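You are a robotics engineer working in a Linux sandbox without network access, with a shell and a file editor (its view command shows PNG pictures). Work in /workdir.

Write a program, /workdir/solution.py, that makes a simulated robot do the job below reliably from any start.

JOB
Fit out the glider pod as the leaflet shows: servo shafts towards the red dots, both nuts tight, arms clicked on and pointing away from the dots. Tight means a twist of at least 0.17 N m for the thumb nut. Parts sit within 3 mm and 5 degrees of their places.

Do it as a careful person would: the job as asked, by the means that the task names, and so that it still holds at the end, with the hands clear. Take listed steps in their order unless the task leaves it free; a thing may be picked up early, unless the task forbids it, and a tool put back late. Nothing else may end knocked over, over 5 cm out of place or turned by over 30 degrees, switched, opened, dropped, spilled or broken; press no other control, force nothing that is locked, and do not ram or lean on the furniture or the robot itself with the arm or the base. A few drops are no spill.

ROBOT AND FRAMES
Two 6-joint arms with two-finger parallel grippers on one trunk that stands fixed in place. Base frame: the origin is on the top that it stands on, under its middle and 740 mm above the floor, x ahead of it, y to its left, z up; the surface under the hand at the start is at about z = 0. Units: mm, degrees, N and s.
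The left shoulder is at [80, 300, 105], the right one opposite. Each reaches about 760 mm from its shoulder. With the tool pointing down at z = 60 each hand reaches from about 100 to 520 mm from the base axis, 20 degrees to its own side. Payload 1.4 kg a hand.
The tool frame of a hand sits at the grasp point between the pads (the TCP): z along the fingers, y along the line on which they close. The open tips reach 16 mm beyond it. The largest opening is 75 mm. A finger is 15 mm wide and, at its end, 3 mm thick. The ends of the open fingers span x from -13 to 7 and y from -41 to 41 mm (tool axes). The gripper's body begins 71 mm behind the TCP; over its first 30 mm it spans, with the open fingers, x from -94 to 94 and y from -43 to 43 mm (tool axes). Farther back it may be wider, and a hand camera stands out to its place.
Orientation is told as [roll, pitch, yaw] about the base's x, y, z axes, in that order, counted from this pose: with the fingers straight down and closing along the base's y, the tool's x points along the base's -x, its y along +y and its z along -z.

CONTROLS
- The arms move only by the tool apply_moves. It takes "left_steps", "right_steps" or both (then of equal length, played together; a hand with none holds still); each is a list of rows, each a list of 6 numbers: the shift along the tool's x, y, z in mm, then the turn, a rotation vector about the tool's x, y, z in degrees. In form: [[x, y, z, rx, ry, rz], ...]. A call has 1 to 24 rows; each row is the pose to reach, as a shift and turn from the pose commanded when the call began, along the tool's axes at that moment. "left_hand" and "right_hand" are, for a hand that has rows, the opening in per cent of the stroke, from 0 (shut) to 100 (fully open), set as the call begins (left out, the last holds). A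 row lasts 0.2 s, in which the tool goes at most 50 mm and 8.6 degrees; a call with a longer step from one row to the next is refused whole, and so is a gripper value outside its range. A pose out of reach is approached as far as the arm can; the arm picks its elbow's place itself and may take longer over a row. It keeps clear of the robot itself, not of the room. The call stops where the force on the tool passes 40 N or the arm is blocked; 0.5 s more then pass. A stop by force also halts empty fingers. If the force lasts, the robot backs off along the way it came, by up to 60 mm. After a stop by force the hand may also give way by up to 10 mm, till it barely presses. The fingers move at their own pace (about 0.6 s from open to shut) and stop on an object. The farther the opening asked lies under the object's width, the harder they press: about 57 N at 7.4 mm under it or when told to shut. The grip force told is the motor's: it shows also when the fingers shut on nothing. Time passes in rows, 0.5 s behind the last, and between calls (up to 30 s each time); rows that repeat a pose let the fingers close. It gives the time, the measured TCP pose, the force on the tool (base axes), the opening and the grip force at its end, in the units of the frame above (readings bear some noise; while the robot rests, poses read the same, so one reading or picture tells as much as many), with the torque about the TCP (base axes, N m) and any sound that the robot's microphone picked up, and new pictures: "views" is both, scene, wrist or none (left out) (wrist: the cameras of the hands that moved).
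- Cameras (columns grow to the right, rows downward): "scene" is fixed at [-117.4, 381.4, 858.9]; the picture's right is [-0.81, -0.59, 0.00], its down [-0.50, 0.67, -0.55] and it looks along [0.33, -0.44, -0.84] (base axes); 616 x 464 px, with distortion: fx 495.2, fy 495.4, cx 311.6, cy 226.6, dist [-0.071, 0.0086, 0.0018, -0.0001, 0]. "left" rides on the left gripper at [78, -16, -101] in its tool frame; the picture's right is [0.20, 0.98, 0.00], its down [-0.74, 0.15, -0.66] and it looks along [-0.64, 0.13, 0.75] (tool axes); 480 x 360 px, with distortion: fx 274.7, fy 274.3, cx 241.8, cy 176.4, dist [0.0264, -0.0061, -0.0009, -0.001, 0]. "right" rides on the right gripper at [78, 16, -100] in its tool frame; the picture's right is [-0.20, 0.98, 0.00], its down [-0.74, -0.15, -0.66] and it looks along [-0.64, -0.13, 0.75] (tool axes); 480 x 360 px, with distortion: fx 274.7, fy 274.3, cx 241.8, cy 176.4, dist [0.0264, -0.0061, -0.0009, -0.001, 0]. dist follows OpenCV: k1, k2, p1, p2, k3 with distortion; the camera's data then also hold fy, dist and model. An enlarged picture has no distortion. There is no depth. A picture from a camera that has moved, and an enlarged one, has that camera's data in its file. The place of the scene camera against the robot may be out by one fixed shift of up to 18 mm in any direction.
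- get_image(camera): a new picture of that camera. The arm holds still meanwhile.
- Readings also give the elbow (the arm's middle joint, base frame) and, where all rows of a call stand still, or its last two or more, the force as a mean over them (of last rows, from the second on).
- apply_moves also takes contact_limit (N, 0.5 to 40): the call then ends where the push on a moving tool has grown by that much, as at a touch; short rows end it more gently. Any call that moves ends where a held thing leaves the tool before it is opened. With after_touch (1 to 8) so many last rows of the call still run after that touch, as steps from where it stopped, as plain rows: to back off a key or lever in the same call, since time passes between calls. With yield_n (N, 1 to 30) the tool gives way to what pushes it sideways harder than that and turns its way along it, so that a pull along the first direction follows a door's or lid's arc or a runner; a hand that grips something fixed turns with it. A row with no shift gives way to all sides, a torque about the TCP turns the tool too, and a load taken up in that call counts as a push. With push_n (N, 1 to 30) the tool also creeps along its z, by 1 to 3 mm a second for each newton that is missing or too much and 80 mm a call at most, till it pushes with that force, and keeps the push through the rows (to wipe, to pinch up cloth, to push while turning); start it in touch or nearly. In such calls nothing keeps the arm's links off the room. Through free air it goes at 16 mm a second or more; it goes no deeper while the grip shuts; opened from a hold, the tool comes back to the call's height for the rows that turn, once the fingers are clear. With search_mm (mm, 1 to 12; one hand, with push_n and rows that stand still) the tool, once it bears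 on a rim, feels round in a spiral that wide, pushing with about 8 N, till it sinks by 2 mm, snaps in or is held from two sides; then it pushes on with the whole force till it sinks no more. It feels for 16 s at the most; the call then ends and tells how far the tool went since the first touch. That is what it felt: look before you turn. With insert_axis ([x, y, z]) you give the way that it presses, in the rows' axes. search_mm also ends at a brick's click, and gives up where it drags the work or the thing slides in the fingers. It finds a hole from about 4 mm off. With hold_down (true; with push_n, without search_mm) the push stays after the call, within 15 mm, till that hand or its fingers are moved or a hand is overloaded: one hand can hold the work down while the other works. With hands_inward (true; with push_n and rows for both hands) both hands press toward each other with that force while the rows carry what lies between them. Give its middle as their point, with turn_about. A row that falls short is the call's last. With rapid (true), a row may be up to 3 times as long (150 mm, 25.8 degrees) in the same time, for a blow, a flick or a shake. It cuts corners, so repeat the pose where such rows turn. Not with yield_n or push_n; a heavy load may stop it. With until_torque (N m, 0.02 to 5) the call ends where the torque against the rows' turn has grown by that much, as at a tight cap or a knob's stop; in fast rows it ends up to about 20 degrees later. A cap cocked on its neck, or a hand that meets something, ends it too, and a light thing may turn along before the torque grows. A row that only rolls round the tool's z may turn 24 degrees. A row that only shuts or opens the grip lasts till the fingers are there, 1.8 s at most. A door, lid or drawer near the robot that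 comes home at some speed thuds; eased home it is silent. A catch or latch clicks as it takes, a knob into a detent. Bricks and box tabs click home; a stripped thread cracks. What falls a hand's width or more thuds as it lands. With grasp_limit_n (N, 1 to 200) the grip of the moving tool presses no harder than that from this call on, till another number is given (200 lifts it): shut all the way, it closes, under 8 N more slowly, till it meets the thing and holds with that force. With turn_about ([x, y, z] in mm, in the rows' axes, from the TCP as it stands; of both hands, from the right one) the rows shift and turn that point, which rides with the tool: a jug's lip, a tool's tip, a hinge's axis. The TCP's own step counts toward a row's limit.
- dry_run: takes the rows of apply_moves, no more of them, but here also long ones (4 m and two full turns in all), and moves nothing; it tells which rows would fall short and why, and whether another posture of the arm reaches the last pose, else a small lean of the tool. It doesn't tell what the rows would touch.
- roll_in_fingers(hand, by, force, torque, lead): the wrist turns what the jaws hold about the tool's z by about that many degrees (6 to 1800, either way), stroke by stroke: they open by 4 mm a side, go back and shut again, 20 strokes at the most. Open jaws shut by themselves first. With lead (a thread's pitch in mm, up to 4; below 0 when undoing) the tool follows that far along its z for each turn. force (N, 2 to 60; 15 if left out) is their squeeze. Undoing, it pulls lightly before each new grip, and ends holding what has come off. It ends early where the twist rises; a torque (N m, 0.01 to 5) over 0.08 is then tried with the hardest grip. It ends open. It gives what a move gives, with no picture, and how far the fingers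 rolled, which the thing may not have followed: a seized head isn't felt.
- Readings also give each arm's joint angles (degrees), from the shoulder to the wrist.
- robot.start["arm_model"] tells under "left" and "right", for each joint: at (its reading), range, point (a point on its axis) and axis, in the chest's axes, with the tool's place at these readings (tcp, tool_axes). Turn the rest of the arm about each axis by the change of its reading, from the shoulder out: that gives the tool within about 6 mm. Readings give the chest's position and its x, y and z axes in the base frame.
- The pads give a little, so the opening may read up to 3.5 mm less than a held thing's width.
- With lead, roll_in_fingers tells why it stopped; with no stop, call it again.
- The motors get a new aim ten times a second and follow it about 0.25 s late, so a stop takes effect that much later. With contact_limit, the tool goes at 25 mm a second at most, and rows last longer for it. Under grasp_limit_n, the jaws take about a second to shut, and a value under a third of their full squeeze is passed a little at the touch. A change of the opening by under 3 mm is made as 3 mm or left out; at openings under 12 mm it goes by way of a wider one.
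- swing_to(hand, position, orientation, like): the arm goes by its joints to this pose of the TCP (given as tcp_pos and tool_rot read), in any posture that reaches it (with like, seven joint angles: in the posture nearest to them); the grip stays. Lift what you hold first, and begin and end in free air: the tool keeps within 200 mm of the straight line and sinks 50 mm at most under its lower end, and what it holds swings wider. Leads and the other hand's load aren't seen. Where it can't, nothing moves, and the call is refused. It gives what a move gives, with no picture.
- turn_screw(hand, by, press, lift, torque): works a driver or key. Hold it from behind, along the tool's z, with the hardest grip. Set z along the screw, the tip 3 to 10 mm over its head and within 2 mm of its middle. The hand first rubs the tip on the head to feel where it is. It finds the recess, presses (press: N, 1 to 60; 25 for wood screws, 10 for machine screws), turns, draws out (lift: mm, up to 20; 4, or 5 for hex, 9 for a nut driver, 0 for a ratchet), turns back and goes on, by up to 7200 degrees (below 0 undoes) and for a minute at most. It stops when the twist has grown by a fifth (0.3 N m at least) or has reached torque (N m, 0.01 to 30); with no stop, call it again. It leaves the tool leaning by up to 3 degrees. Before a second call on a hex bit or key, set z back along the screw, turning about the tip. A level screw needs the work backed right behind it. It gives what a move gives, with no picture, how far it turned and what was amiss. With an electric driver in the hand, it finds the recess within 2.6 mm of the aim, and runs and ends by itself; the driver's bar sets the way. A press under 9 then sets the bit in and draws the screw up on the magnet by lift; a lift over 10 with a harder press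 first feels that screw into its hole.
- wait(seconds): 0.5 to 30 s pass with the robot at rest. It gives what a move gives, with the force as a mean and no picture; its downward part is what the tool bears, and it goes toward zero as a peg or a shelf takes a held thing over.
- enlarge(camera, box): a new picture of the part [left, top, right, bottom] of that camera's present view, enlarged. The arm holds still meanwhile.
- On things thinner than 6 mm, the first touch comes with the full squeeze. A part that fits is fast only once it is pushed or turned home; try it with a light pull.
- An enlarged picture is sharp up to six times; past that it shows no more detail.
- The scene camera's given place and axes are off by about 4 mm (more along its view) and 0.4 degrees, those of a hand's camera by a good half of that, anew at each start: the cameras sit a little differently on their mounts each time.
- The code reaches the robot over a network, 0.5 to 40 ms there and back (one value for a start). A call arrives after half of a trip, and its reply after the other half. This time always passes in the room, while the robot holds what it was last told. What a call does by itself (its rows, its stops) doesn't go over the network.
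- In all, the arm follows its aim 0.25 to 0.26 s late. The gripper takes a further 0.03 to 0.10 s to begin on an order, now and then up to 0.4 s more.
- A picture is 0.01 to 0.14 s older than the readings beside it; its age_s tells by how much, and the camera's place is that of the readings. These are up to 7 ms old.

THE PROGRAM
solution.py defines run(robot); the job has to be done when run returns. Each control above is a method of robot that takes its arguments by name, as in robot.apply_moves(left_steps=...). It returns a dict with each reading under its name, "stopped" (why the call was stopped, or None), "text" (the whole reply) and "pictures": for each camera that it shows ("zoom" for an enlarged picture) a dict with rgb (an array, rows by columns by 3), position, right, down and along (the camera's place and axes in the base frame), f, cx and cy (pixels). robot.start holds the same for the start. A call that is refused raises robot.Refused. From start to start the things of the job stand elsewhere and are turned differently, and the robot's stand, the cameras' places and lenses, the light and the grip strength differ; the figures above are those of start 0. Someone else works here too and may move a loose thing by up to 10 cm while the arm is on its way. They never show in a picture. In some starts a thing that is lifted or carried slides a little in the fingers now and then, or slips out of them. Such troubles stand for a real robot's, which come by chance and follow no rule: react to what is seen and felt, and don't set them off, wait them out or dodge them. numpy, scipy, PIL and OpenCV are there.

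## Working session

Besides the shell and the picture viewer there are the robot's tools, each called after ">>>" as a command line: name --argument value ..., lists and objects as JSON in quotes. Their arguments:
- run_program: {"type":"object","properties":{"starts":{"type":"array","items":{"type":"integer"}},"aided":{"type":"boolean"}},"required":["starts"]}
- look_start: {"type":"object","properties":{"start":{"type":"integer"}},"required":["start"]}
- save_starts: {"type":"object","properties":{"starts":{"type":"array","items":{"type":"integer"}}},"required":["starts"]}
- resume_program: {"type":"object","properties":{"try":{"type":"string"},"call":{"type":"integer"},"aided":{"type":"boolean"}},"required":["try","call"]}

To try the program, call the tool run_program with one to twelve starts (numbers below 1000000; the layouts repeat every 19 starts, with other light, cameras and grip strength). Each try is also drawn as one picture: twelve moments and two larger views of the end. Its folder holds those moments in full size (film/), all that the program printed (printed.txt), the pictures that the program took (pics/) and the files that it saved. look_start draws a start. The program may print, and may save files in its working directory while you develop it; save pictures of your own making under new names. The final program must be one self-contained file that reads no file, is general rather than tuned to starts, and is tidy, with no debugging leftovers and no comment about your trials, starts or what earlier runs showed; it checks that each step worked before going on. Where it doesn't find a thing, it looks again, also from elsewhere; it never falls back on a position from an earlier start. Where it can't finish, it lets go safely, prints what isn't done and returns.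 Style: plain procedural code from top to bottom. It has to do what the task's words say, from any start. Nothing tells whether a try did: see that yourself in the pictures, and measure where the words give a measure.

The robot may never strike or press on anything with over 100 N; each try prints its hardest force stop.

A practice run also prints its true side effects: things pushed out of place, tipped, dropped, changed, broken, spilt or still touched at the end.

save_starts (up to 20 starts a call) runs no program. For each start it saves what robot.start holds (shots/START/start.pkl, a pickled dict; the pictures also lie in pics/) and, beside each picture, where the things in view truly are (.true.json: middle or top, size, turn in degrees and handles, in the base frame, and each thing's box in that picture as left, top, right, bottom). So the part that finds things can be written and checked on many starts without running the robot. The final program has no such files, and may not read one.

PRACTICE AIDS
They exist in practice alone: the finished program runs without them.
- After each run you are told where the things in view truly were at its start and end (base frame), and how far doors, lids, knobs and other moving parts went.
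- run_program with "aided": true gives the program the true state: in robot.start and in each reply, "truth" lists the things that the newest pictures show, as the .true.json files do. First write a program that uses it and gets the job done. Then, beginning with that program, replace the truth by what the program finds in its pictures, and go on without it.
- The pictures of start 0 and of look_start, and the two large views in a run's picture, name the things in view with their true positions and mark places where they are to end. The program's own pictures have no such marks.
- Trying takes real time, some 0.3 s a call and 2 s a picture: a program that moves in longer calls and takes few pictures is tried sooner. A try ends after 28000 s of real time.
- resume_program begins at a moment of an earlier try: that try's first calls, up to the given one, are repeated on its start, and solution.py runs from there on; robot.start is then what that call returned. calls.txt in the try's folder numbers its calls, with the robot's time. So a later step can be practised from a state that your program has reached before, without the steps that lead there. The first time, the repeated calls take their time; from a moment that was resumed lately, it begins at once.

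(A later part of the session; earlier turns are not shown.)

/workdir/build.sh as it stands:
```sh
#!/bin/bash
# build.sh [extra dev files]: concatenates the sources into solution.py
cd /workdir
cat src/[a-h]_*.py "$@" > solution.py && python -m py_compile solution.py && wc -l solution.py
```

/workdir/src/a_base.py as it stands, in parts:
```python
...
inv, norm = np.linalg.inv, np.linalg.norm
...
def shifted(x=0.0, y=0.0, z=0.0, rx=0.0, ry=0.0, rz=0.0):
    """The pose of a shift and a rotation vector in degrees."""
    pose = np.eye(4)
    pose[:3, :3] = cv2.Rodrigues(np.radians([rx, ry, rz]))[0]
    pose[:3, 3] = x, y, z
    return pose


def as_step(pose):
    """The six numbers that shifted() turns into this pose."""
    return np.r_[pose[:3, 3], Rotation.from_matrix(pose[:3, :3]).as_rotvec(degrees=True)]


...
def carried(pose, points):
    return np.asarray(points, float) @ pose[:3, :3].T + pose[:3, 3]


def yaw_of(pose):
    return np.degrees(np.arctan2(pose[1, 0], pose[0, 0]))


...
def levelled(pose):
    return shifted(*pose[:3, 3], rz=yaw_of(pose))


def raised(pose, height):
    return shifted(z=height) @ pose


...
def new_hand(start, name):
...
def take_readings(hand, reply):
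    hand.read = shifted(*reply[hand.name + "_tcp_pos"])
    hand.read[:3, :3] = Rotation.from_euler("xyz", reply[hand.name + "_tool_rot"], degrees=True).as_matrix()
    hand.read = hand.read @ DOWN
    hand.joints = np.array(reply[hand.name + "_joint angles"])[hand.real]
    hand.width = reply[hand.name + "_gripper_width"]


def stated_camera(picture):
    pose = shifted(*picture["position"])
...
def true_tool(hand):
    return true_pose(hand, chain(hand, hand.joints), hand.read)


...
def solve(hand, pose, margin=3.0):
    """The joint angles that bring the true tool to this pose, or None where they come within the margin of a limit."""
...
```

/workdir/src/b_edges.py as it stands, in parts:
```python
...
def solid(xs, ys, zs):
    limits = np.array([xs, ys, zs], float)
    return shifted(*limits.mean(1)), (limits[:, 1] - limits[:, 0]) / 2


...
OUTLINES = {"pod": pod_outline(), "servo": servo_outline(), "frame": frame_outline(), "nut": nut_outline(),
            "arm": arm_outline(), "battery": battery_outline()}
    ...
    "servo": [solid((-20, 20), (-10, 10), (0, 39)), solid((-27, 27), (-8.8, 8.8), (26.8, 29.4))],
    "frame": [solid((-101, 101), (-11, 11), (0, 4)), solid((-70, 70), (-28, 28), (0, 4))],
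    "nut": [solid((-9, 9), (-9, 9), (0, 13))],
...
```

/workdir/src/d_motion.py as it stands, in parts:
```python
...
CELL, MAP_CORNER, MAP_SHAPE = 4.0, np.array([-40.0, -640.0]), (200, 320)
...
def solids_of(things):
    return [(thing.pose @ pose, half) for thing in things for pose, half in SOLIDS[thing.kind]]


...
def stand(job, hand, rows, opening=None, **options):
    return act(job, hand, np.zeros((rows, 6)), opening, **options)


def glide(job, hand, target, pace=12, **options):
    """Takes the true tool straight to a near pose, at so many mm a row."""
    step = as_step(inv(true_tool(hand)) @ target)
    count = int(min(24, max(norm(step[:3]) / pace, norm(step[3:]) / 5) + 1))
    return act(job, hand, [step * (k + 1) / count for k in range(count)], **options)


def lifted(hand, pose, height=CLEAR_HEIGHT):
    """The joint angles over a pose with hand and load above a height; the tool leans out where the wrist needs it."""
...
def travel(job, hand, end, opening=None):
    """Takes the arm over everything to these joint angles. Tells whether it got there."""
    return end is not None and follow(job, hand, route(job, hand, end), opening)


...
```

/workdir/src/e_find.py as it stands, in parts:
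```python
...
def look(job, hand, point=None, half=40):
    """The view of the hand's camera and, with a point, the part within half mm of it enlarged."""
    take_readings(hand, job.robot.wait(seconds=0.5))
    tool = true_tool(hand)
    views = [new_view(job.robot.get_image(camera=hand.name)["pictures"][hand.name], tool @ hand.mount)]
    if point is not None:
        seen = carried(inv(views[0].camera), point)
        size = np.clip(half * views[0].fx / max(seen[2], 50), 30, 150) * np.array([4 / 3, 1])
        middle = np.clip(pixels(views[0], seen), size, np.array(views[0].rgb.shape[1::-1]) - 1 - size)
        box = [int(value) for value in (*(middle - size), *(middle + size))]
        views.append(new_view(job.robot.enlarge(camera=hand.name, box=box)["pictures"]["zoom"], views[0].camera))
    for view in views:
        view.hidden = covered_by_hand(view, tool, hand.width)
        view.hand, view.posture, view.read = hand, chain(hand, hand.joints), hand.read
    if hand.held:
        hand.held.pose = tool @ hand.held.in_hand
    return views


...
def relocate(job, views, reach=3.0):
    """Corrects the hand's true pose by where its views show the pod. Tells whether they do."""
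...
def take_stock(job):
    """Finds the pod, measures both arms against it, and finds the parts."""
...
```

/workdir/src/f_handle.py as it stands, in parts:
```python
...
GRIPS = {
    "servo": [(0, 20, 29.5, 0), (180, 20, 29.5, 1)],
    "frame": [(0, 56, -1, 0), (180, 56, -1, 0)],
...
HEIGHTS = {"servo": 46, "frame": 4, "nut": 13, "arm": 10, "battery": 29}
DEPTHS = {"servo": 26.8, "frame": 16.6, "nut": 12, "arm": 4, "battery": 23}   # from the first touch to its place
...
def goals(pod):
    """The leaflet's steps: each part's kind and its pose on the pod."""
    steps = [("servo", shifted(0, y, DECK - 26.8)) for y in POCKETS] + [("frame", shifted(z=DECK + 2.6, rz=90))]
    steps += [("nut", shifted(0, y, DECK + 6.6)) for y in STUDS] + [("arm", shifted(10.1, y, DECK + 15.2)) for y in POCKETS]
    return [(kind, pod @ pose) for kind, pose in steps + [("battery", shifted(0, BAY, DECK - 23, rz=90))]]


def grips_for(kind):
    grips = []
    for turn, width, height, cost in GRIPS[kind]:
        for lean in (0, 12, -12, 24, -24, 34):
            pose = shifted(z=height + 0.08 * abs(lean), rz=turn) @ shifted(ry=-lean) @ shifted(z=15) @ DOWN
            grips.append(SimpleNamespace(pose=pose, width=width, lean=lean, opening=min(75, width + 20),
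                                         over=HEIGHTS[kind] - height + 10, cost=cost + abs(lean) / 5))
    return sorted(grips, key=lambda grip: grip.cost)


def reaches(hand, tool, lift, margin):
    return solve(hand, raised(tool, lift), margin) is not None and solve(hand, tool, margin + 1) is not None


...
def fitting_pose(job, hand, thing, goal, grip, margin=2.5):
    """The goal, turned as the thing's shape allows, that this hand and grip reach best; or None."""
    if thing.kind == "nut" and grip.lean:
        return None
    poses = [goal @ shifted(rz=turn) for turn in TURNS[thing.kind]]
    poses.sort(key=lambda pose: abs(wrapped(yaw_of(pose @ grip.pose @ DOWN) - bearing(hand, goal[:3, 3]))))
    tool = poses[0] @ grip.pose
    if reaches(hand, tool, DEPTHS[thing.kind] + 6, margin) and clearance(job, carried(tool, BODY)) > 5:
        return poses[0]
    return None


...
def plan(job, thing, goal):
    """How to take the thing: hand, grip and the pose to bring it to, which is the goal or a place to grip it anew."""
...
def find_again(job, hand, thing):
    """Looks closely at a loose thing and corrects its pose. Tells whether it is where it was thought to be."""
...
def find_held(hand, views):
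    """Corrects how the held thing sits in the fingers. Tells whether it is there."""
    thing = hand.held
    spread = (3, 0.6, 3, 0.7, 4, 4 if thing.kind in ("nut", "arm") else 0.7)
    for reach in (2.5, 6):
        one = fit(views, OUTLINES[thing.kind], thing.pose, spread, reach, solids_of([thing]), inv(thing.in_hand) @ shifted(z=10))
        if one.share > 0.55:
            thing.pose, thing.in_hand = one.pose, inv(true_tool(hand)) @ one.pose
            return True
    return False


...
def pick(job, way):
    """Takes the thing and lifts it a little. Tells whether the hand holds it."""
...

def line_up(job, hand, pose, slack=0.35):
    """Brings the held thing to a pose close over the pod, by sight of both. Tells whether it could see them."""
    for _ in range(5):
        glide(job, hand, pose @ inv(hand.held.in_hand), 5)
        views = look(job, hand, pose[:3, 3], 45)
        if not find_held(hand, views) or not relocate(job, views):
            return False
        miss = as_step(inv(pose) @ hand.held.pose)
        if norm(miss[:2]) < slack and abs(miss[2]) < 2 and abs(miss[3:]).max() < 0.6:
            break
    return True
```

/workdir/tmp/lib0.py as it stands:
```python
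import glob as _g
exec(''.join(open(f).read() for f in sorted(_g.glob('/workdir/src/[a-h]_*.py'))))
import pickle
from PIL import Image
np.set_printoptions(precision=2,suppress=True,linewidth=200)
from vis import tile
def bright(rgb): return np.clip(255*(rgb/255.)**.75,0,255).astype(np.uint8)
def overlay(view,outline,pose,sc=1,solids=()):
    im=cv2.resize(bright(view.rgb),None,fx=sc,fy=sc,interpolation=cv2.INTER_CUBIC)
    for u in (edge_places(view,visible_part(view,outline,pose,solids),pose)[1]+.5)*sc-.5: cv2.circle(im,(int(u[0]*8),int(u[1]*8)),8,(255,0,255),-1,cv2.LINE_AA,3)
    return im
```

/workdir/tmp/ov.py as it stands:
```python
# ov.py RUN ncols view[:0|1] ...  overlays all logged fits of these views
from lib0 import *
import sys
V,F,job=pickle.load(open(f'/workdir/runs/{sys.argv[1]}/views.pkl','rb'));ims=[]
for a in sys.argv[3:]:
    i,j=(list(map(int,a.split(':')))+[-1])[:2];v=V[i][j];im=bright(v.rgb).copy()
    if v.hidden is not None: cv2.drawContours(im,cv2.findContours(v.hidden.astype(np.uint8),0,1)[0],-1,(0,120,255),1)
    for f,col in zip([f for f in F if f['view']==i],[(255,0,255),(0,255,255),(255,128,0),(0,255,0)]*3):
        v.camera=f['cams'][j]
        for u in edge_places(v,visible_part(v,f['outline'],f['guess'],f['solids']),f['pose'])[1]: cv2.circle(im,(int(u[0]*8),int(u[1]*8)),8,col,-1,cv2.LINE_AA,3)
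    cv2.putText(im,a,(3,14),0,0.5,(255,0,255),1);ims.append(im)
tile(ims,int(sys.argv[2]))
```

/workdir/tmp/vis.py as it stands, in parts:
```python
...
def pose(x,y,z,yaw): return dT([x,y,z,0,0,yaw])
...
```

View /workdir/shots/16/pics/000_scene.png

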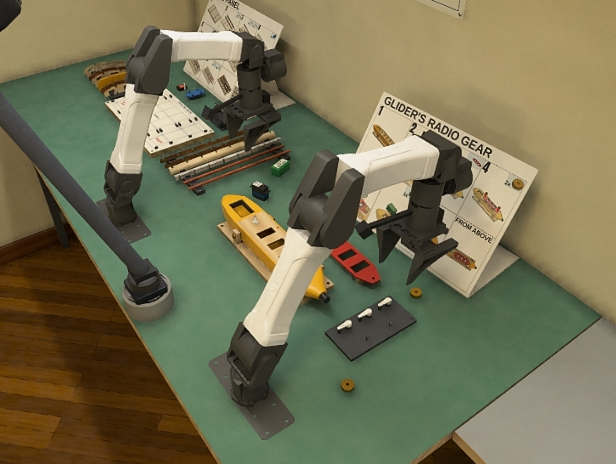

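```bash
cd /workdir && python - <<'EOF'
p='/workdir/src/f_handle.py';s=open(p).read()
s=s.replace('''"servo": [(0, 20, 29.5, 0), (180, 20, 29.5, 1)],''','''"servo": [(0, 20, 29.5, 0), (180, 20, 29.5, 1), (90, 54, 20, 3), (270, 54, 20, 3)],''')
s=s.replace('''    if thing.kind == "nut" and grip.lean:
        return None''','''    if thing.kind == "nut" and grip.lean or thing.kind == "servo" and grip.width > 20:
        return None''')
s=s.replace("over=HEIGHTS[kind] - height + 10,","over=HEIGHTS[kind] - height + 8,")
s=s.replace("reaches(hand, tool, DEPTHS[thing.kind] + 6, margin)","reaches(hand, tool, max(DEPTHS[thing.kind] + 6, grip.over), margin)")
s=s.replace('''    thing = hand.held
    spread = (3,''','''    thing = hand.held
    views = [SimpleNamespace(**{**vars(view), "hidden": None}) for view in views]
    spread = (3,''')
s=s[:s.index("def line_up")]
s+='''def let_go(job, hand, grip):
    """Opens the fingers and takes them up off the thing."""
    thing, hand.held = hand.held, None
    thing.state, thing.pose = "loose", true_tool(hand) @ thing.in_hand
    stand(job, hand, 1, grip.width + 12)
    glide(job, hand, raised(true_tool(hand), grip.over + 3), 6)


def ease_off(job, hand):
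    """Takes the push off what the tool bears on."""
    for _ in range(6):
        force = stand(job, hand, 2)[hand.name + "_ft_force"][2]
        if force < 3:
            break
        glide(job, hand, raised(true_tool(hand), force), 4)


def push(job, hand, force, rows=8, **options):
    """Presses straight down with this force."""
    return stand(job, hand, rows, push_n=force, insert_axis=(-true_tool(hand)[2, :3]).tolist(), **options)


def put_down(job, way):
    """Sets the held thing on the table, to be gripped anew."""
    thing, hand = way.thing, way.hand
    tool = way.pose @ inv(thing.in_hand)
    if not travel(job, hand, solve(hand, raised(tool, way.grip.over), 0.5)):
        return
    glide(job, hand, raised(tool, 5), 6)
    glide(job, hand, raised(tool, -4), 2)
    let_go(job, hand, way.grip)
    thing.pose = levelled(thing.pose)
    find_again(job, hand, thing)
'''
open(p,'w').write(s)
EOF
cat > src/g_fit.py <<'EOF'


# ---------------------------------------------------------------- fitting the parts

def line_up(job, hand, pose, slack=0.6):
    """Brings the held thing down to a pose close over the pod, by sight of both. Tells whether it could see them."""
    for height in (8, 4, 2, 0, 0, 0):
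        glide(job, hand, raised(pose, height) @ inv(hand.held.in_hand), 5)
        views = look(job, hand, carried(hand.held.pose, (0, 0, HEIGHTS[hand.held.kind] / 2)), 45)
        if not find_held(hand, views) or not relocate(job, views):
            return False
        miss = as_step(inv(pose) @ hand.held.pose)
        if height < 4 and norm(miss[:2]) < slack and abs(miss[3:]).max() < 0.5:
            break
    return True


def height_over(hand, goal):
    return (true_tool(hand) @ hand.held.in_hand)[2, 3] - goal[2, 3]


def sink(job, hand, depth):
    """Lowers the tool straight down by this much."""
    glide(job, hand, raised(true_tool(hand), -depth), 2.5)


def inspect(job, hand, thing, goal):
    """Looks how a part lies on the pod. Gives its shift and turn from the goal, or None where it isn't seen."""
    views = look(job, hand, carried(goal, (0, 0, HEIGHTS[thing.kind])), 45)
    relocate(job, views)
    one = fit(views, OUTLINES[thing.kind], goal, (2, 2, 3, 2, 2, 3), 3, solids_of(job.things))
    if one.share < 0.5:
        return None
    thing.pose = one.pose
    return as_step(inv(goal) @ one.pose)
EOF
cat > src/x_dev.py <<'EOF'


import pickle,time,sys,os
np.set_printoptions(precision=2,suppress=True,linewidth=200)
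VIEWS=[];NCALL=[0];LAST={};FITS=[]
def say(*a): print(*[('%.2f'%x if isinstance(x,float) else x) for x in a],file=LOG,flush=True)
LOG=open('log.txt','w')
class Spy:
    def __init__(s,r): s.r=r;s.start=r.start;s.Refused=r.Refused
    def __getattr__(s,n):
        def f(**k):
            NCALL[0]+=1;rep=getattr(s.r,n)(**k)
            if 'truth' in rep and rep['truth']: LAST['truth']=rep['truth']
            if 't' in rep: LAST['reply']={a:b for a,b in rep.items() if a!='pictures'}
            extra=[l for l in rep['text'].split('\n') if not l.strip().startswith(('t:','left_','right_','chest','left joints allow','right joints allow')) and l.strip()] if 't' in rep else []
            if rep.get('stopped') or extra: say('  #%d'%NCALL[0],n,'STOP' if rep.get('stopped') else '',rep.get('stopped') or '',' | '.join(extra)[:500])
            return rep
        return f
_look=look
def look(*a,**k):
    v=_look(*a,**k);VIEWS.append([SimpleNamespace(**{**vars(x),'rgb':x.rgb.astype(np.uint8),'hand':x.hand.name}) for x in v])
    for x in v: x.index=len(VIEWS)-1
    return v
_fit=fit
def fit(views,outline,guess,spread,reach,solids=(),pivot=np.eye(4)):
    f=_fit(views,outline,guess,spread,reach,solids,pivot);who=sys._getframe(1).f_code.co_name
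    if who not in('<listcomp>','spot','<genexpr>'):
        say('    v%d'%views[0].index,who,'sh',float(f.share),f.hits,as_step(inv(guess@pivot)@f.pose@pivot))
        FITS.append(dict(view=views[0].index,who=who,cams=[v.camera for v in views],outline=outline,guess=guess,spread=spread,reach=reach,solids=list(solids),pivot=pivot,pose=f.pose))
    return f
def dump(job):
    r=job.robot;job.robot=None;pickle.dump((VIEWS,FITS,job),open('views.pkl','wb'));job.robot=r
def checkpoint(job,*more):
    r=job.robot;job.robot=None;pickle.dump((job,more),open('ck_%d.pkl'%NCALL[0],'wb'));job.robot=r;say('CK',NCALL[0])
def restore(robot,run,call):
    job,more=pickle.load(open('/workdir/runs/%s/ck_%d.pkl'%(run,call),'rb'));job.robot=Spy(robot);NCALL[0]=call
    return (job,*more)
def state(hand,tag='',goal=None):
    r=LAST['reply'];h=hand.name
    say('  #%d'%NCALL[0],tag,'' if goal is None else as_step(inv(goal)@true_tool(hand)@(hand.held.in_hand if hand.held else np.eye(4))),'F',np.array(r[h+'_ft_force']),'M',np.array(r[h+'_moment']),'w',r[h+'_gripper_width'],r[h+'_grasp_force'],'t',r['t'])
def truth(name):
    for t in LAST.get('truth',[]):
        if name in t['name']: say('     truth',t['name'],t['centre'],t['yaw'],t['tilt'],t['foot_top_z'])
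EOF
cat > src/x_exp.py <<'EOF'
def fetch(job,kind,goal):
    for _ in range(5):
        ways=[w for w in (plan(job,t,goal) for t in job.things if t.kind==kind and t.state=='loose') if w]
        way=min(ways,key=lambda w:w.cost)
        say('way',kind,way.hand.name,way.grip.width,way.grip.lean,way.final,way.thing.pose[:3,3],float(yaw_of(way.thing.pose)))
        if not pick(job,way):
            say('pick failed');state(way.hand);continue
        state(way.hand,'picked')
        if way.final: return way
        put_down(job,way)
def run(robot):
    job=SimpleNamespace(robot=Spy(robot),things=[],leaflet_distance=np.full(MAP_SHAPE,500.),free=np.zeros(MAP_SHAPE,bool),bright=np.zeros(MAP_SHAPE,bool),hands=[new_hand(robot.start,n) for n in('left','right')])
    try:
        take_stock(job);checkpoint(job)
        for kind,goal in goals(job.pod.pose)[:4]:
            way=fetch(job,kind,goal);hand=way.hand;goal=way.pose;thing=way.thing
            over=raised(goal,DEPTHS[kind]+2)
            travel(job,hand,lifted(hand,over@inv(thing.in_hand)))
            say('lined',line_up(job,hand,over));state(hand,'lined',goal);checkpoint(job,way)
            sink(job,hand,height_over(hand,goal)-DEPTHS[kind]+6);state(hand,'sunk',goal)
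            push(job,hand,10,search_mm=3);state(hand,'pushed',goal)
            ease_off(job,hand);state(hand,'eased',goal)
            let_go(job,hand,way.grip)
            say('inspect',inspect(job,hand,thing,goal));truth(kind);thing.state='fitted';checkpoint(job)
    finally: dump(job)
EOF
./build.sh src/x_dev.py src/x_exp.py; cd tmp; OMP_NUM_THREADS=1 python t_plan.py | grep -E "^(16|9|12) "
```

```text
1130 solution.py
9 [285. 100.] s:l0 s:l12 s:l0/20>l0 f:l0 n:r0 n:r0/24>l0 a:r12 a:l24 a:l34 b:l12 4s
12 [285. 100.] s:l0 s:l0 s:l-12(2) f:l0 n:l0 n:r0/24>l0 a:r12 a:l24 a:l34 b:l34/52 4s
16 [285. -50.] s:l12 s:l-12 s:- f:r0 n:r0 n:r0/24>l0 a:r0 a:r0 a:r0 b:l0 3s
```

>>> run_program --starts '[1,9]' --aided true

```text
start 1: the program ran to its end; ended at 404 s after 303 calls; force stops 0; side effects: none; picture: runs/012_start1/film.png
truly, at the start (base frame, mm): standard servo middle [464.0, 234.0, 23.0], turned 32.0 degrees; standard servo middle [395.0, 51.0, 23.0], turned -107.0 degrees; standard servo middle [419.0, 136.0, 23.0], turned -106.0 degrees; clamp frame middle [414.0, -85.0, 18.0], turned -90.0 degrees; receiver battery middle [397.0, 225.0, 15.0], turned 45.0 degrees; servo arm middle [282.0, -243.0, 21.0], turned -90.0 degrees; servo arm middle [334.0, -243.0, 21.0], turned -90.0 degrees; servo arm middle [386.0, -243.0, 21.0], turned -90.0 degrees; thumb nut middle [483.0, -55.0, 7.0], turned 13.0 degrees; thumb nut middle [243.0, -318.0, 7.0], turned -38.0 degrees; top spar middle [394.0, 343.0, 15.0], turned 0.0 degrees; top spar middle [394.0, 374.0, 15.0], turned 0.0 degrees; trailing edge strip middle [394.0, 405.0, 18.0], turned 0.0 degrees; leading edge strip middle [394.0, 436.0, 20.0], turned 0.0 degrees; slotted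 spar middle [394.0, 467.0, 19.0], turned 0.0 degrees; slotted spar middle [394.0, 498.0, 19.0], turned 0.0 degrees
truly, at the end (base frame, mm): standard servo middle [285.0, 45.0, 53.0], turned -90.0 degrees; standard servo middle [285.0, 0.0, 53.0], turned -90.0 degrees; standard servo middle [285.0, -45.0, 53.0], turned -90.0 degrees; clamp frame middle [285.0, 1.0, 61.0], turned 90.0 degrees; receiver battery middle [397.0, 225.0, 15.0], turned 45.0 degrees; servo arm middle [386.0, -243.0, 21.0], turned -90.0 degrees; thumb nut middle [483.0, -55.0, 7.0], turned 13.0 degrees; top spar middle [394.0, 374.0, 15.0], turned 0.0 degrees; trailing edge strip middle [394.0, 405.0, 18.0], turned 0.0 degrees; top spar middle [394.0, 343.0, 15.0], turned 0.0 degrees; leading edge strip middle [394.0, 436.0, 20.0], turned 0.0 degrees; slotted spar middle [394.0, 467.0, 19.0], turned 0.0 degrees; slotted spar middle [394.0, 498.0, 19.0], turned 0.0 degrees; glider leaflet middle [620.0, -39.0, 133.0], turned -89.0 degrees

start 9: the program ran to its end; ended at 390 s after 302 calls; force stops 0; side effects: none; picture: runs/012_start9/film.png
truly, at the start (base frame, mm): standard servo middle [529.0, 341.0, 23.0], turned -118.0 degrees; standard servo middle [430.0, 380.0, 23.0], turned 89.0 degrees; standard servo middle [406.0, 174.0, 23.0], turned -73.0 degrees; clamp frame middle [414.0, 15.0, 18.0], turned -90.0 degrees; receiver battery middle [493.0, 171.0, 15.0], turned 129.0 degrees; servo arm middle [282.0, -143.0, 21.0], turned -90.0 degrees; servo arm middle [334.0, -143.0, 21.0], turned -90.0 degrees; servo arm middle [386.0, -143.0, 21.0], turned -90.0 degrees; thumb nut middle [352.0, -281.0, 7.0], turned 131.0 degrees; thumb nut middle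 [488.0, -92.0, 7.0], turned 81.0 degrees; top spar middle [394.0, 443.0, 15.0], turned 0.0 degrees; top spar middle [394.0, 474.0, 15.0], turned 0.0 degrees; trailing edge strip middle [394.0, 505.0, 18.0], turned 0.0 degrees; leading edge strip middle [394.0, 536.0, 20.0], turned 0.0 degrees; slotted spar middle [394.0, 567.0, 19.0], turned 0.0 degrees; slotted spar middle [394.0, 598.0, 19.0], turned 0.0 degrees
truly, at the end (base frame, mm): standard servo middle [285.0, 100.0, 53.0], turned -90.0 degrees; standard servo middle [285.0, 145.0, 53.0], turned -90.0 degrees; standard servo middle [285.0, 55.0, 53.0], turned -90.0 degrees; clamp frame middle [285.0, 100.0, 61.0], turned -90.0 degrees; receiver battery middle [493.0, 171.0, 15.0], turned 129.0 degrees; servo arm middle [282.0, -143.0, 21.0], turned -90.0 degrees; servo arm middle [334.0, -143.0, 21.0], turned -90.0 degrees; servo arm middle [386.0, -143.0, 21.0], turned -90.0 degrees; thumb nut middle [352.0, -281.0, 7.0], turned 131.0 degrees; thumb nut middle [488.0, -92.0, 7.0], turned 81.0 degrees; glider leaflet middle [641.0, 68.0, 133.0], turned -92.0 degrees; top spar middle [394.0, 443.0, 15.0], turned 0.0 degrees; top spar middle [394.0, 474.0, 15.0], turned 0.0 degrees; trailing edge strip middle [394.0, 505.0, 18.0], turned 0.0 degrees
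```

```bash
cd /workdir; ls runs | tail -2; grep -v "^    v" runs/012_start1/log.txt
```

```text
012_start1
012_start9
CK 118
way servo left 20 12 True [414.97 133.4    1.34] -17.61
  #133 picked  F [-1.  -0.2 -1. ] M [ 0.   -0.04 -0.02] w 19.00 54.90 t 178.60
lined True
  #146 lined [-0.04  0.19 30.7   0.09  0.11 -0.01] F [ 2.2 -2.3 -0.4] M [0.   0.04 0.02] w 19.00 55.10 t 187.90
CK 146
  #147 sunk [-0.06  0.5  21.53  0.08  0.12  0.09] F [ 0.9 -1.6 -0.3] M [ 0.    0.04 -0.01] w 19.00 55.00 t 189.30
  #148 apply_moves   the left tool went since the first touch: [0.1, -0.1, 0.1]
  #148 pushed [ 0.83 -0.49  0.59 -0.99 -0.43 -0.72] F [-3.   1.8  8.6] M [ 0.09 -0.04  0.15] w 19.00 54.60 t 207.60
  #153 eased [ 0.82 -0.13  0.82 -0.29  0.33 -0.19] F [-2.3  2.9  2.7] M [-0.08 -0.01  0.03] w 19.00 55.00 t 212.40
inspect [-0.13  0.22 -0.31 -0.03  0.09  0.05]
     truth standard servo [464.0, 234.0, 23.0] 32.00 0 [0.0, 46.0]
     truth standard servo [395.0, 51.0, 23.0] -107.00 0 [0.0, 46.0]
     truth standard servo [285.0, -45.0, 53.0] -90.00 0 [30.0, 76.0]
     truth servo arm [282.0, -243.0, 21.0] -90.00 0 [16.0, 26.0]
     truth servo arm [334.0, -243.0, 21.0] -90.00 0 [16.0, 26.0]
     truth servo arm [386.0, -243.0, 21.0] -90.00 0 [16.0, 26.0]
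CK 158
way servo left 20 0 True [389.54  48.72   0.24] -19.00
  #173 picked  F [-1.6  1.4 -0.8] M [ 0.01 -0.02  0.05] w 19.00 54.60 t 227.50
lined True
  #186 lined [ 0.53  0.27 30.33  0.13  0.1   0.19] F [-0.3  0.8 -0.2] M [-0.01 -0.01 -0.02] w 19.00 54.80 t 236.40
CK 186
  #187 sunk [-0.41 -0.12 18.2   0.14  0.19  0.09] F [-1.3  3.3 -1.7] M [ 0.01 -0.05 -0.07] w 19.00 54.60 t 237.80
  #188 apply_moves   the left tool went since the first touch: [0.0, -0.3, 0.2]
  #188 pushed [ 0.26 -0.86 -0.71 -0.45  0.7   0.59] F [-4.7  4.   8.9] M [ 0.11 -0.19  0.02] w 19.00 55.20 t 256.10
  #195 eased [-0.32 -1.24 -0.04  0.28  1.27 -0.03] F [-4.3  4.4  0.5] M [-0.11 -0.04  0.02] w 19.00 54.90 t 262.30
inspect [ 0.    0.16 -0.34  0.21 -0.41  0.14]
     truth standard servo [464.0, 234.0, 23.0] 32.00 0 [0.0, 46.0]
     truth standard servo [285.0, 0.0, 53.0] -90.00 0 [30.0, 76.0]
     truth standard servo [285.0, -45.0, 53.0] -90.00 0 [30.0, 76.0]
     truth servo arm [282.0, -243.0, 21.0] -90.00 0 [16.0, 26.0]
     truth servo arm [334.0, -243.0, 21.0] -90.00 0 [16.0, 26.0]
     truth servo arm [386.0, -243.0, 21.0] -90.00 0 [16.0, 26.0]
CK 200
way servo left 20 0 False [463.36 230.52   0.21] 120.40
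  #215 picked  F [-2.   0.6 -1.8] M [ 0.01 -0.01 -0.01] w 19.00 54.70 t 278.50
way servo left 20 0 True [328.32 255.92  -1.58] -99.52
  #240 picked  F [ 0.3 -0.1 -1. ] M [ 0.03  0.01 -0.01] w 19.00 54.60 t 308.50
lined True
  #257 lined [ 0.04  0.04 29.48  0.17  0.18  0.08] F [ 0.8  0.2 -1.1] M [ 0.03 -0.03 -0.02] w 19.00 54.80 t 321.60
CK 257
  #258 sunk [ 0.28 -0.09 20.57  0.27  0.27  0.08] F [-0.7  0.4  0.1] M [-0.03  0.05  0.02] w 19.00 55.20 t 323.00
  #259 apply_moves   the left tool went since the first touch: [0.2, 0.5, 0.2]
  #259 pushed [ 0.57 -0.9  -1.43 -1.29  0.13 -0.59] F [-5.7  4.2  9.8] M [ 0.05 -0.32  0.1 ] w 19.00 54.80 t 341.50
  #264 eased [ 1.19  0.1  -0.75 -0.48  0.8  -0.11] F [-3.4  2.7  2.9] M [-0.07 -0.12 -0.02] w 19.00 55.00 t 346.30
inspect [ 0.09  0.64 -0.53  0.19 -0.45  0.03]
     truth standard servo [285.0, 45.0, 53.0] -90.00 0 [30.0, 76.0]
     truth standard servo [285.0, 0.0, 53.0] -90.00 0 [30.0, 76.0]
     truth standard servo [285.0, -45.0, 53.0] -90.00 0 [30.0, 76.0]
     truth servo arm [282.0, -243.0, 21.0] -90.00 0 [16.0, 26.0]
     truth servo arm [334.0, -243.0, 21.0] -90.00 0 [16.0, 26.0]
     truth servo arm [386.0, -243.0, 21.0] -90.00 0 [16.0, 26.0]
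CK 269
way frame right 56 0 True [405.42 -86.48  14.42] -91.74
  #285 picked  F [ 0.1  0.4 -0.9] M [ 0.01 -0.03  0.  ] w 54.70 55.00 t 365.80
lined False
  #291 lined [ 0.79 -1.09 26.82 -0.04 -0.32  0.25] F [0.4 0.5 1. ] M [-0.02  0.02 -0.04] w 54.70 54.80 t 376.00
CK 291
  #292 sunk [ 0.82 -0.11 12.13 -0.14 -0.12  0.35] F [-0.5 -0.2 -0.6] M [-0.02 -0.04 -0.01] w 54.70 55.30 t 378.00
  #293 apply_moves   the right tool went since the first touch: [0.1, 0.2, 0.1]
  #293 pushed [ 1.86 -0.03 -0.86 -0.37  0.16 -0.05] F [-1.8 -3.1  9.4] M [0.17 0.23 0.14] w 54.70 55.50 t 395.90
  #298 eased [ 1.62 -0.36 -0.46 -0.07  0.36  0.05] F [-3.1 -5.   1.9] M [ 0.22 -0.01  0.06] w 54.70 55.30 t 400.70
inspect [ 0.79 -0.44 -0.39 -0.09 -0.02 -0.02]
     truth clamp frame [285.0, 1.0, 61.0] 90.00 0 [59.0, 63.0]
CK 303
```

```bash
cd /workdir; tail -22 runs/012_start1/log.txt | grep "^    v"; grep -v "truth" runs/012_start9/log.txt | grep -v "^    v" | grep -E "lined|sunk|insp|way|CK"; tail -22 runs/012_start9/log.txt| grep "^    v"; sed -n '145,149p' runs/012_start1/calls.txt | cut -c1-200
```

```text
    v62 find_again sh 0.99 163 [ 0.84 -1.34  3.29 -0.06 -0.36 -0.08]
    v63 find_again sh 0.98 186 [-1.03 -0.33 -0.45 -0.05 -0.51  0.05]
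    v64 find_held sh 0.91 139 [-0.72 -0.07 -0.02 -0.18 -0.56  0.07]
    v65 find_held sh 0.92 112 [-0.06 -0.14  0.2  -0.22 -0.07  0.01]
    v65 relocate sh 0.79 27 [-1.07  0.22 -0.31  0.01 -0.12 -0.07]
    v66 relocate sh 0.83 296 [-0.5   0.58 -0.33 -0.32 -0.05 -0.06]
    v66 inspect sh 0.94 124 [ 0.79 -0.44 -0.39 -0.09 -0.02 -0.02]
CK 119
way servo left 20 0 True [404.67 165.53   0.85] 16.87
lined True
  #155 lined [-0.18  0.28 28.47  0.2  -0.09  0.34] F [ 1.8 -0.8 -0.2] M [ 0.04  0.05 -0.02] w 19.20 55.50 t 187.30
CK 155
  #156 sunk [-0.09 -0.32 21.65  0.11 -0.19  0.34] F [ 1.2 -0.1  0.2] M [0.03 0.01 0.01] w 19.20 54.90 t 188.60
inspect [-0.01  0.62 -0.16  0.38 -0.57 -0.07]
CK 167
way servo left 20 12 True [527.34 330.63   0.72] -27.89
lined True
  #195 lined [-0.02 -0.42 30.89  0.2  -0.02  0.28] F [ 2.1 -0.6  0.3] M [0.03 0.01 0.01] w 19.00 54.90 t 239.00
CK 195
  #196 sunk [ 0.   -0.25 22.78  0.01 -0.21  0.24] F [ 1.2 -1.8  1.4] M [ 0.03  0.04 -0.01] w 19.00 54.70 t 240.60
inspect [ 0.23  0.39 -0.28  0.32 -0.52 -0.33]
CK 207
way servo left 20 0 False [430.29 370.16   0.4 ] 178.66
way servo left 20 0 True [374.6  284.9    0.24] -92.98
lined True
  #260 lined [-0.04 -0.15 29.09 -0.05  0.48 -0.01] F [ 1.4 -0.3 -0.2] M [ 0.03 -0.02  0.  ] w 19.00 54.80 t 318.90
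CK 260
  #261 sunk [ 0.19  0.26 21.49 -0.16  0.38 -0.02] F [ 0.4 -1.2  0.1] M [0.01 0.03 0.03] w 19.00 55.00 t 320.20
inspect [ 0.08  0.15 -0.37  0.22 -0.51  0.02]
CK 272
way frame left 56 0 True [412.92   5.57  17.06] -90.03
lined False
  #292 lined [ 0.35  0.51 29.31  0.26 -0.34  0.03] F [0.3 0.3 0.7] M [ 0.01  0.01 -0.01] w 54.80 55.00 t 364.50
CK 292
  #293 sunk [ 1.34  0.72 10.68  0.36 -0.53 -0.07] F [ 0.1 -0.4  0.9] M [0.11 0.01 0.04] w 54.80 55.60 t 366.60
inspect [ 0.24  0.43 -0.44  0.33  0.03  0.19]
CK 302
    v63 find_again sh 0.98 185 [ 0.57 -1.93  0.48 -0.1   0.19 -0.48]
    v64 find_again sh 0.99 195 [ 0.43  0.09 -0.88  0.08  0.03  0.01]
    v65 find_held sh 0.93 142 [ 0.43  0.41 -0.03 -0.11 -0.09 -0.05]
    v66 find_held sh 0.92 92 [-0.07 -0.03  0.08 -0.07 -0.09  0.04]
    v66 relocate sh 1.00 8 [ 0.    0.26  0.03 -0.01  0.   -0.01]
    v67 relocate sh 0.97 349 [-0.56 -0.03 -0.05  0.43 -0.01 -0.02]
    v67 inspect sh 0.95 151 [ 0.24  0.43 -0.44  0.33  0.03  0.19]
145 187.9 s get_image
146 187.9 s enlarge
147 189.3 s apply_moves
148 207.6 s apply_moves
149 208.5 s apply_moves
```

```bash
cd /workdir/tmp; python ov.py 012_start1 3 64:0 65:0 65:1 66:0 66:1 60:1
```

```text
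(no output)
```

View /workdir/tmp/a.png

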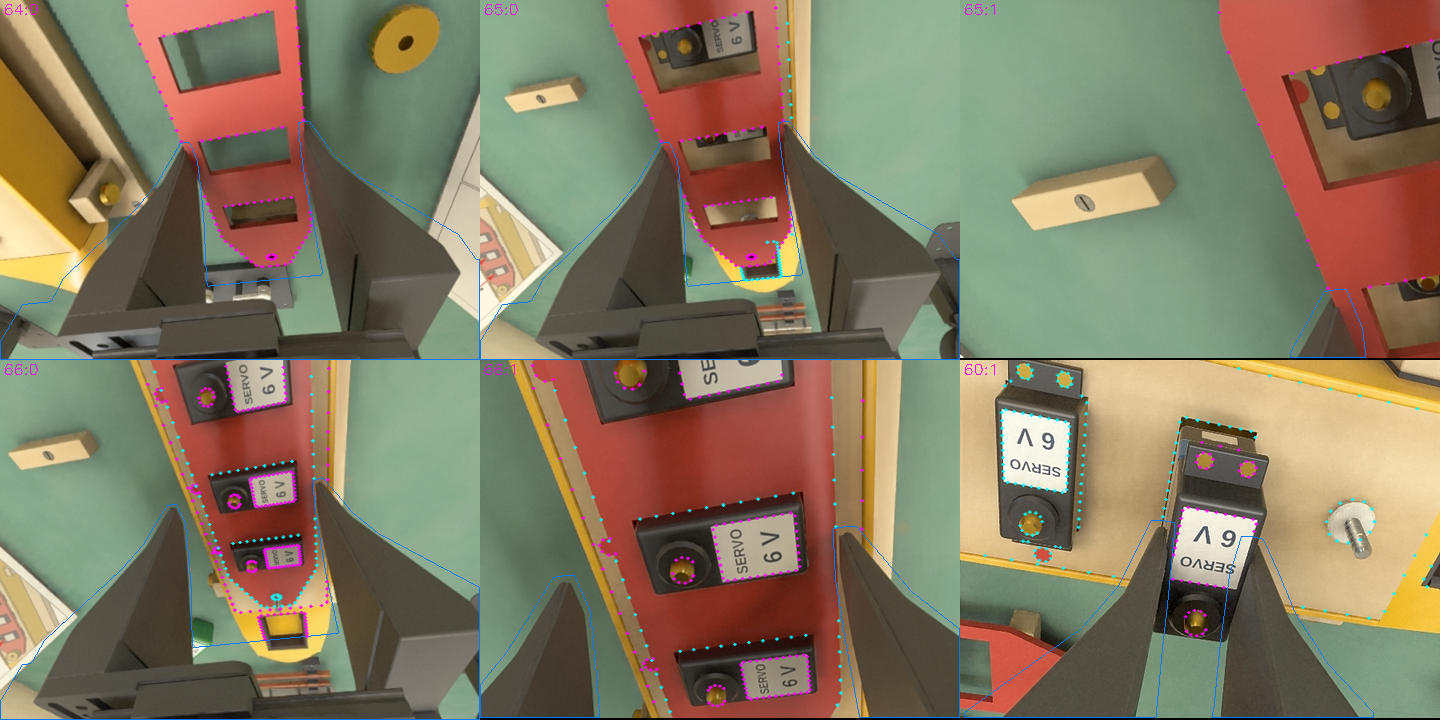

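```bash
cd /workdir && python - <<'EOF'
p='/workdir/src/b_edges.py';s=open(p).read()
s=s.replace('''    "frame": [solid((-101, 101), (-11, 11), (0, 4)), solid((-70, 70), (-28, 28), (0, 4))],''',
'''    "frame": [solid((end * x0, end * x1), (-y, y), (0, 4)) for end in (-1, 1)
              for x0, x1, y in ((9, 36, 28), (54, 70, 28), (70, 86, 22), (86, 101, 15))]
    + [solid((-66, 66), (side * 19, side * 29), (0, 4)) for side in (-1, 1)],''')
s=s.replace("return shifted(*limits.mean(1)), (limits[:, 1] - limits[:, 0]) / 2","return shifted(*limits.mean(1)), abs(limits[:, 1] - limits[:, 0]) / 2")
open(p,'w').write(s)
p='/workdir/src/a_base.py';s=open(p).read()
s=s.replace('''    hand.width = reply[hand.name + "_gripper_width"]
''','''    hand.width = reply[hand.name + "_gripper_width"]
    if hand.held:
        hand.held.pose = true_tool(hand) @ hand.held.in_hand
''')
open(p,'w').write(s)
p='/workdir/src/e_find.py';s=open(p).read()
s=s.replace('''    if hand.held:
        hand.held.pose = tool @ hand.held.in_hand
    return views''','''    return views''')
open(p,'w').write(s)
EOF
cat > src/x_exp.py <<'EOF'
def fetch(job,kind,goal):
    for _ in range(5):
        ways=[w for w in (plan(job,t,goal) for t in job.things if t.kind==kind and t.state=='loose') if w]
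        way=min(ways,key=lambda w:w.cost)
        say('way',kind,way.hand.name,way.grip.width,way.grip.lean,way.final,way.thing.pose[:3,3],float(yaw_of(way.thing.pose)))
        if not pick(job,way):
            say('pick failed');state(way.hand);continue
        state(way.hand,'picked')
        if way.final: return way
        put_down(job,way)
def run(robot):
    job,=restore(robot,'012_start1',303)
    try:
        for kind,goal in goals(job.pod.pose)[4:5]:
            way=fetch(job,kind,goal);hand=way.hand;goal=way.pose;thing=way.thing
            over=raised(goal,DEPTHS[kind]+2)
            travel(job,hand,lifted(hand,over@inv(thing.in_hand)))
            say('lined',line_up(job,hand,over));state(hand,'lined',goal);checkpoint(job,way)
            for k in range(3):
                sink(job,hand,3);state(hand,'sunk',goal)
            look(job,hand,hand.held.pose[:3,3]);truth('nut');checkpoint(job,way)
            r=job.robot.roll_in_fingers(hand=hand.name,by=360,lead=0.8,force=15,torque=0.22);take_readings(hand,r);state(hand,'rolled',goal)
            say([k for k in r if not k.startswith(('left','right'))])
            hand.held=None;thing.state='loose'
            for k in range(3):
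                v=look(job,hand,thing.pose[:3,3]);relocate(job,v);truth('nut')
                one=fit(v,OUTLINES['nut'],thing.pose,(2,2,3,1,1,1),3,solids_of([thing]));thing.pose=one.pose;say('nut',as_step(inv(goal)@one.pose))
                r=job.robot.roll_in_fingers(hand=hand.name,by=720,lead=0.8,force=15,torque=0.22);take_readings(hand,r);state(hand,'rolled',goal)
    finally: dump(job)
EOF
./build.sh src/x_dev.py src/x_exp.py
```

```text
1136 solution.py
```

>>> resume_program --try "012_start1" --call 303 --aided true

```text
start 1: the program ran to its end; ended at 609 s after 41 calls; force stops 0; side effects: glider pod is still touched; pod nut is still touched; picture: runs/013_start1/film.png
truly, at the start (base frame, mm): standard servo middle [464.0, 234.0, 23.0], turned 32.0 degrees; standard servo middle [395.0, 51.0, 23.0], turned -107.0 degrees; standard servo middle [419.0, 136.0, 23.0], turned -106.0 degrees; clamp frame middle [414.0, -85.0, 18.0], turned -90.0 degrees; receiver battery middle [397.0, 225.0, 15.0], turned 45.0 degrees; servo arm middle [282.0, -243.0, 21.0], turned -90.0 degrees; servo arm middle [334.0, -243.0, 21.0], turned -90.0 degrees; servo arm middle [386.0, -243.0, 21.0], turned -90.0 degrees; thumb nut middle [483.0, -55.0, 7.0], turned 13.0 degrees; thumb nut middle [243.0, -318.0, 7.0], turned -38.0 degrees; top spar middle [394.0, 343.0, 15.0], turned 0.0 degrees; top spar middle [394.0, 374.0, 15.0], turned 0.0 degrees; trailing edge strip middle [394.0, 405.0, 18.0], turned 0.0 degrees; leading edge strip middle [394.0, 436.0, 20.0], turned 0.0 degrees; slotted spar middle [394.0, 467.0, 19.0], turned 0.0 degrees; slotted spar middle [394.0, 498.0, 19.0], turned 0.0 degrees
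truly, at the end (base frame, mm): standard servo middle [285.0, 45.0, 53.0], turned -90.0 degrees; standard servo middle [285.0, 0.0, 53.0], turned -90.0 degrees; standard servo middle [285.0, -45.0, 53.0], turned -90.0 degrees; clamp frame middle [284.0, 1.0, 61.0], turned 90.0 degrees; receiver battery middle [397.0, 225.0, 15.0], turned 45.0 degrees; servo arm middle [282.0, -243.0, 21.0], turned -90.0 degrees; servo arm middle [386.0, -243.0, 21.0], turned -90.0 degrees; thumb nut middle [483.0, -55.0, 7.0], turned 13.0 degrees; thumb nut middle [287.0, -80.0, 74.0], turned -79.0 degrees; top spar middle [394.0, 374.0, 15.0], turned 0.0 degrees; trailing edge strip middle [394.0, 405.0, 18.0], turned 0.0 degrees; top spar middle [394.0, 343.0, 15.0], turned 0.0 degrees; leading edge strip middle [394.0, 436.0, 20.0], turned 0.0 degrees; slotted spar middle [394.0, 467.0, 19.0], turned 0.0 degrees; slotted spar middle [394.0, 498.0, 19.0], turned 0.0 degrees; glider leaflet middle [620.0, -39.0, 133.0], turned -89.0 degrees
```

```bash
cd /workdir; d=$(ls -d runs/* | tail -1); echo $d; cat $d/log.txt; cat $d/printed.txt | tail
```

```text
runs/013_start1
way nut right 24 0 True [ 226.33 -315.69   -0.39] 101.30
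    v0 find_again sh 0.73 64 [ 1.3   1.35  1.79 -0.04 -0.16 -0.  ]
    v1 find_again sh 0.89 78 [ 0.87 -0.76  0.39 -0.19 -0.05  0.  ]
    v2 find_held sh 0.82 72 [ 0.23  1.04  0.29 -0.13  0.5  -0.66]
  #319 picked  F [-0.1  0.5 -0.9] M [-0.01 -0.01  0.02] w 23.20 54.70 t 421.60
    v3 find_held sh 0.41 36 [-0.32 -0.12  0.69 -0.11 -0.7   0.08]
    v3 find_held sh 0.41 36 [-0.3  -0.12  0.66 -0.11 -0.67  0.09]
lined False
  #325 lined [-0.24 -0.91 24.67 -0.07  0.04  0.07] F [ 0.2  0.2 -0.5] M [ 0.    0.08 -0.01] w 23.20 54.40 t 430.80
CK 325
  #326 sunk [-1.   -1.09 21.36 -0.06  0.04  0.07] F [1.8 1.6 1.6] M [-0.03  0.08  0.09] w 23.20 54.80 t 431.80
  #327 sunk [-1.37 -0.61 18.36 -0.06  0.04 -0.03] F [-1.  -0.7 -0.7] M [-0.03  0.07  0.03] w 23.20 55.10 t 432.70
  #328 sunk [-0.74 -1.12 15.46 -0.19 -0.11 -0.04] F [-0.1 -0.8 -0.6] M [-0.02  0.    0.03] w 23.20 54.80 t 433.60
     truth thumb nut [483.0, -55.0, 7.0] 13.00 0 [0.0, 13.0]
     truth thumb nut [285.0, -89.0, 84.0] 117.00 0 [78.0, 91.0]
CK 331
  #332 roll_in_fingers STOP the grip shut on nothing fingers rolled: 100.0 | strokes: 2 | stopped: the grip shut on nothing
  #332 rolled [  -6.24    6.8    10.7     0.34    2.72 -105.06] F [-0.3  0.7  0. ] M [ 0.05  0.03 -0.01] w 12.90 14.90 t 454.50
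['stopped', 'text', 't', 'chest position', 'chest axes', 'fingers rolled', 'strokes', 'truth', 'pictures']
    v5 relocate sh 0.71 119 [ 0.37 -0.64 -0.24 -0.32 -0.58 -0.08]
     truth thumb nut [483.0, -55.0, 7.0] 13.00 0 [0.0, 13.0]
     truth thumb nut [292.0, -82.0, 74.0] -59.00 88 [59.0, 90.0]
    v5 run sh 0.34 15 [-0.62 -1.53  0.54  0.03 -0.08 -0.  ]
nut [  -7.55    7.77   11.3     0.28    2.64 -105.06]
  #336 roll_in_fingers   fingers rolled: 2.0 | strokes: 2
  #336 rolled [  -4.44    8.63   25.12   24.96 -177.01   -1.67] F [0.6 0.5 0.1] M [-0.01  0.07  0.06] w 74.90 0.00 t 518.60
    v6 relocate sh 0.72 124 [-0.2   0.68 -0.26  0.02  0.02  0.1 ]
     truth thumb nut [483.0, -55.0, 7.0] 13.00 0 [0.0, 13.0]
     truth thumb nut [288.0, -80.0, 74.0] -86.00 90 [59.0, 90.0]
    v6 run sh 0.09 8 [ 0.26  1.22 -0.23 -0.16  0.11 -0.  ]
nut [  -6.44    7.22   11.03    0.27    2.86 -105.06]
  #340 roll_in_fingers   fingers rolled: 3.0 | strokes: 3
  #340 rolled [   0.75    6.22   17.82   24.31 -176.84   -1.48] F [-0.8 -0.3 -0.9] M [0. 0. 0.] w 74.90 0.10 t 599.00
    v7 relocate sh 0.71 121 [ 0.51 -0.28  0.37 -0.1   0.1  -0.09]
     truth thumb nut [483.0, -55.0, 7.0] 13.00 0 [0.0, 13.0]
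     truth thumb nut [288.0, -80.0, 74.0] -84.00 90 [59.0, 90.0]
    v7 run sh 0.16 14 [-0.18  0.9  -1.93  0.03  0.34  0.  ]
nut [  -5.58    7.23    9.08    0.6     3.08 -105.06]
  #344 roll_in_fingers STOP the jaws are shut, and hold nothing fingers rolled: 0.0 | strokes: 0 | stopped: the jaws are shut, and hold nothing
  #344 rolled [   2.26    4.59   18.07   24.25 -177.24   -0.64] F [-0.9 -1.2 -0.2] M [ 0.07  0.04 -0.01] w 12.20 17.10 t 609.30
```

```bash
cd /workdir/tmp; python ov.py 013_start1 3 0:1 1:1 2:1 3:0 3:1 5:1
```

```text
(no output)
```

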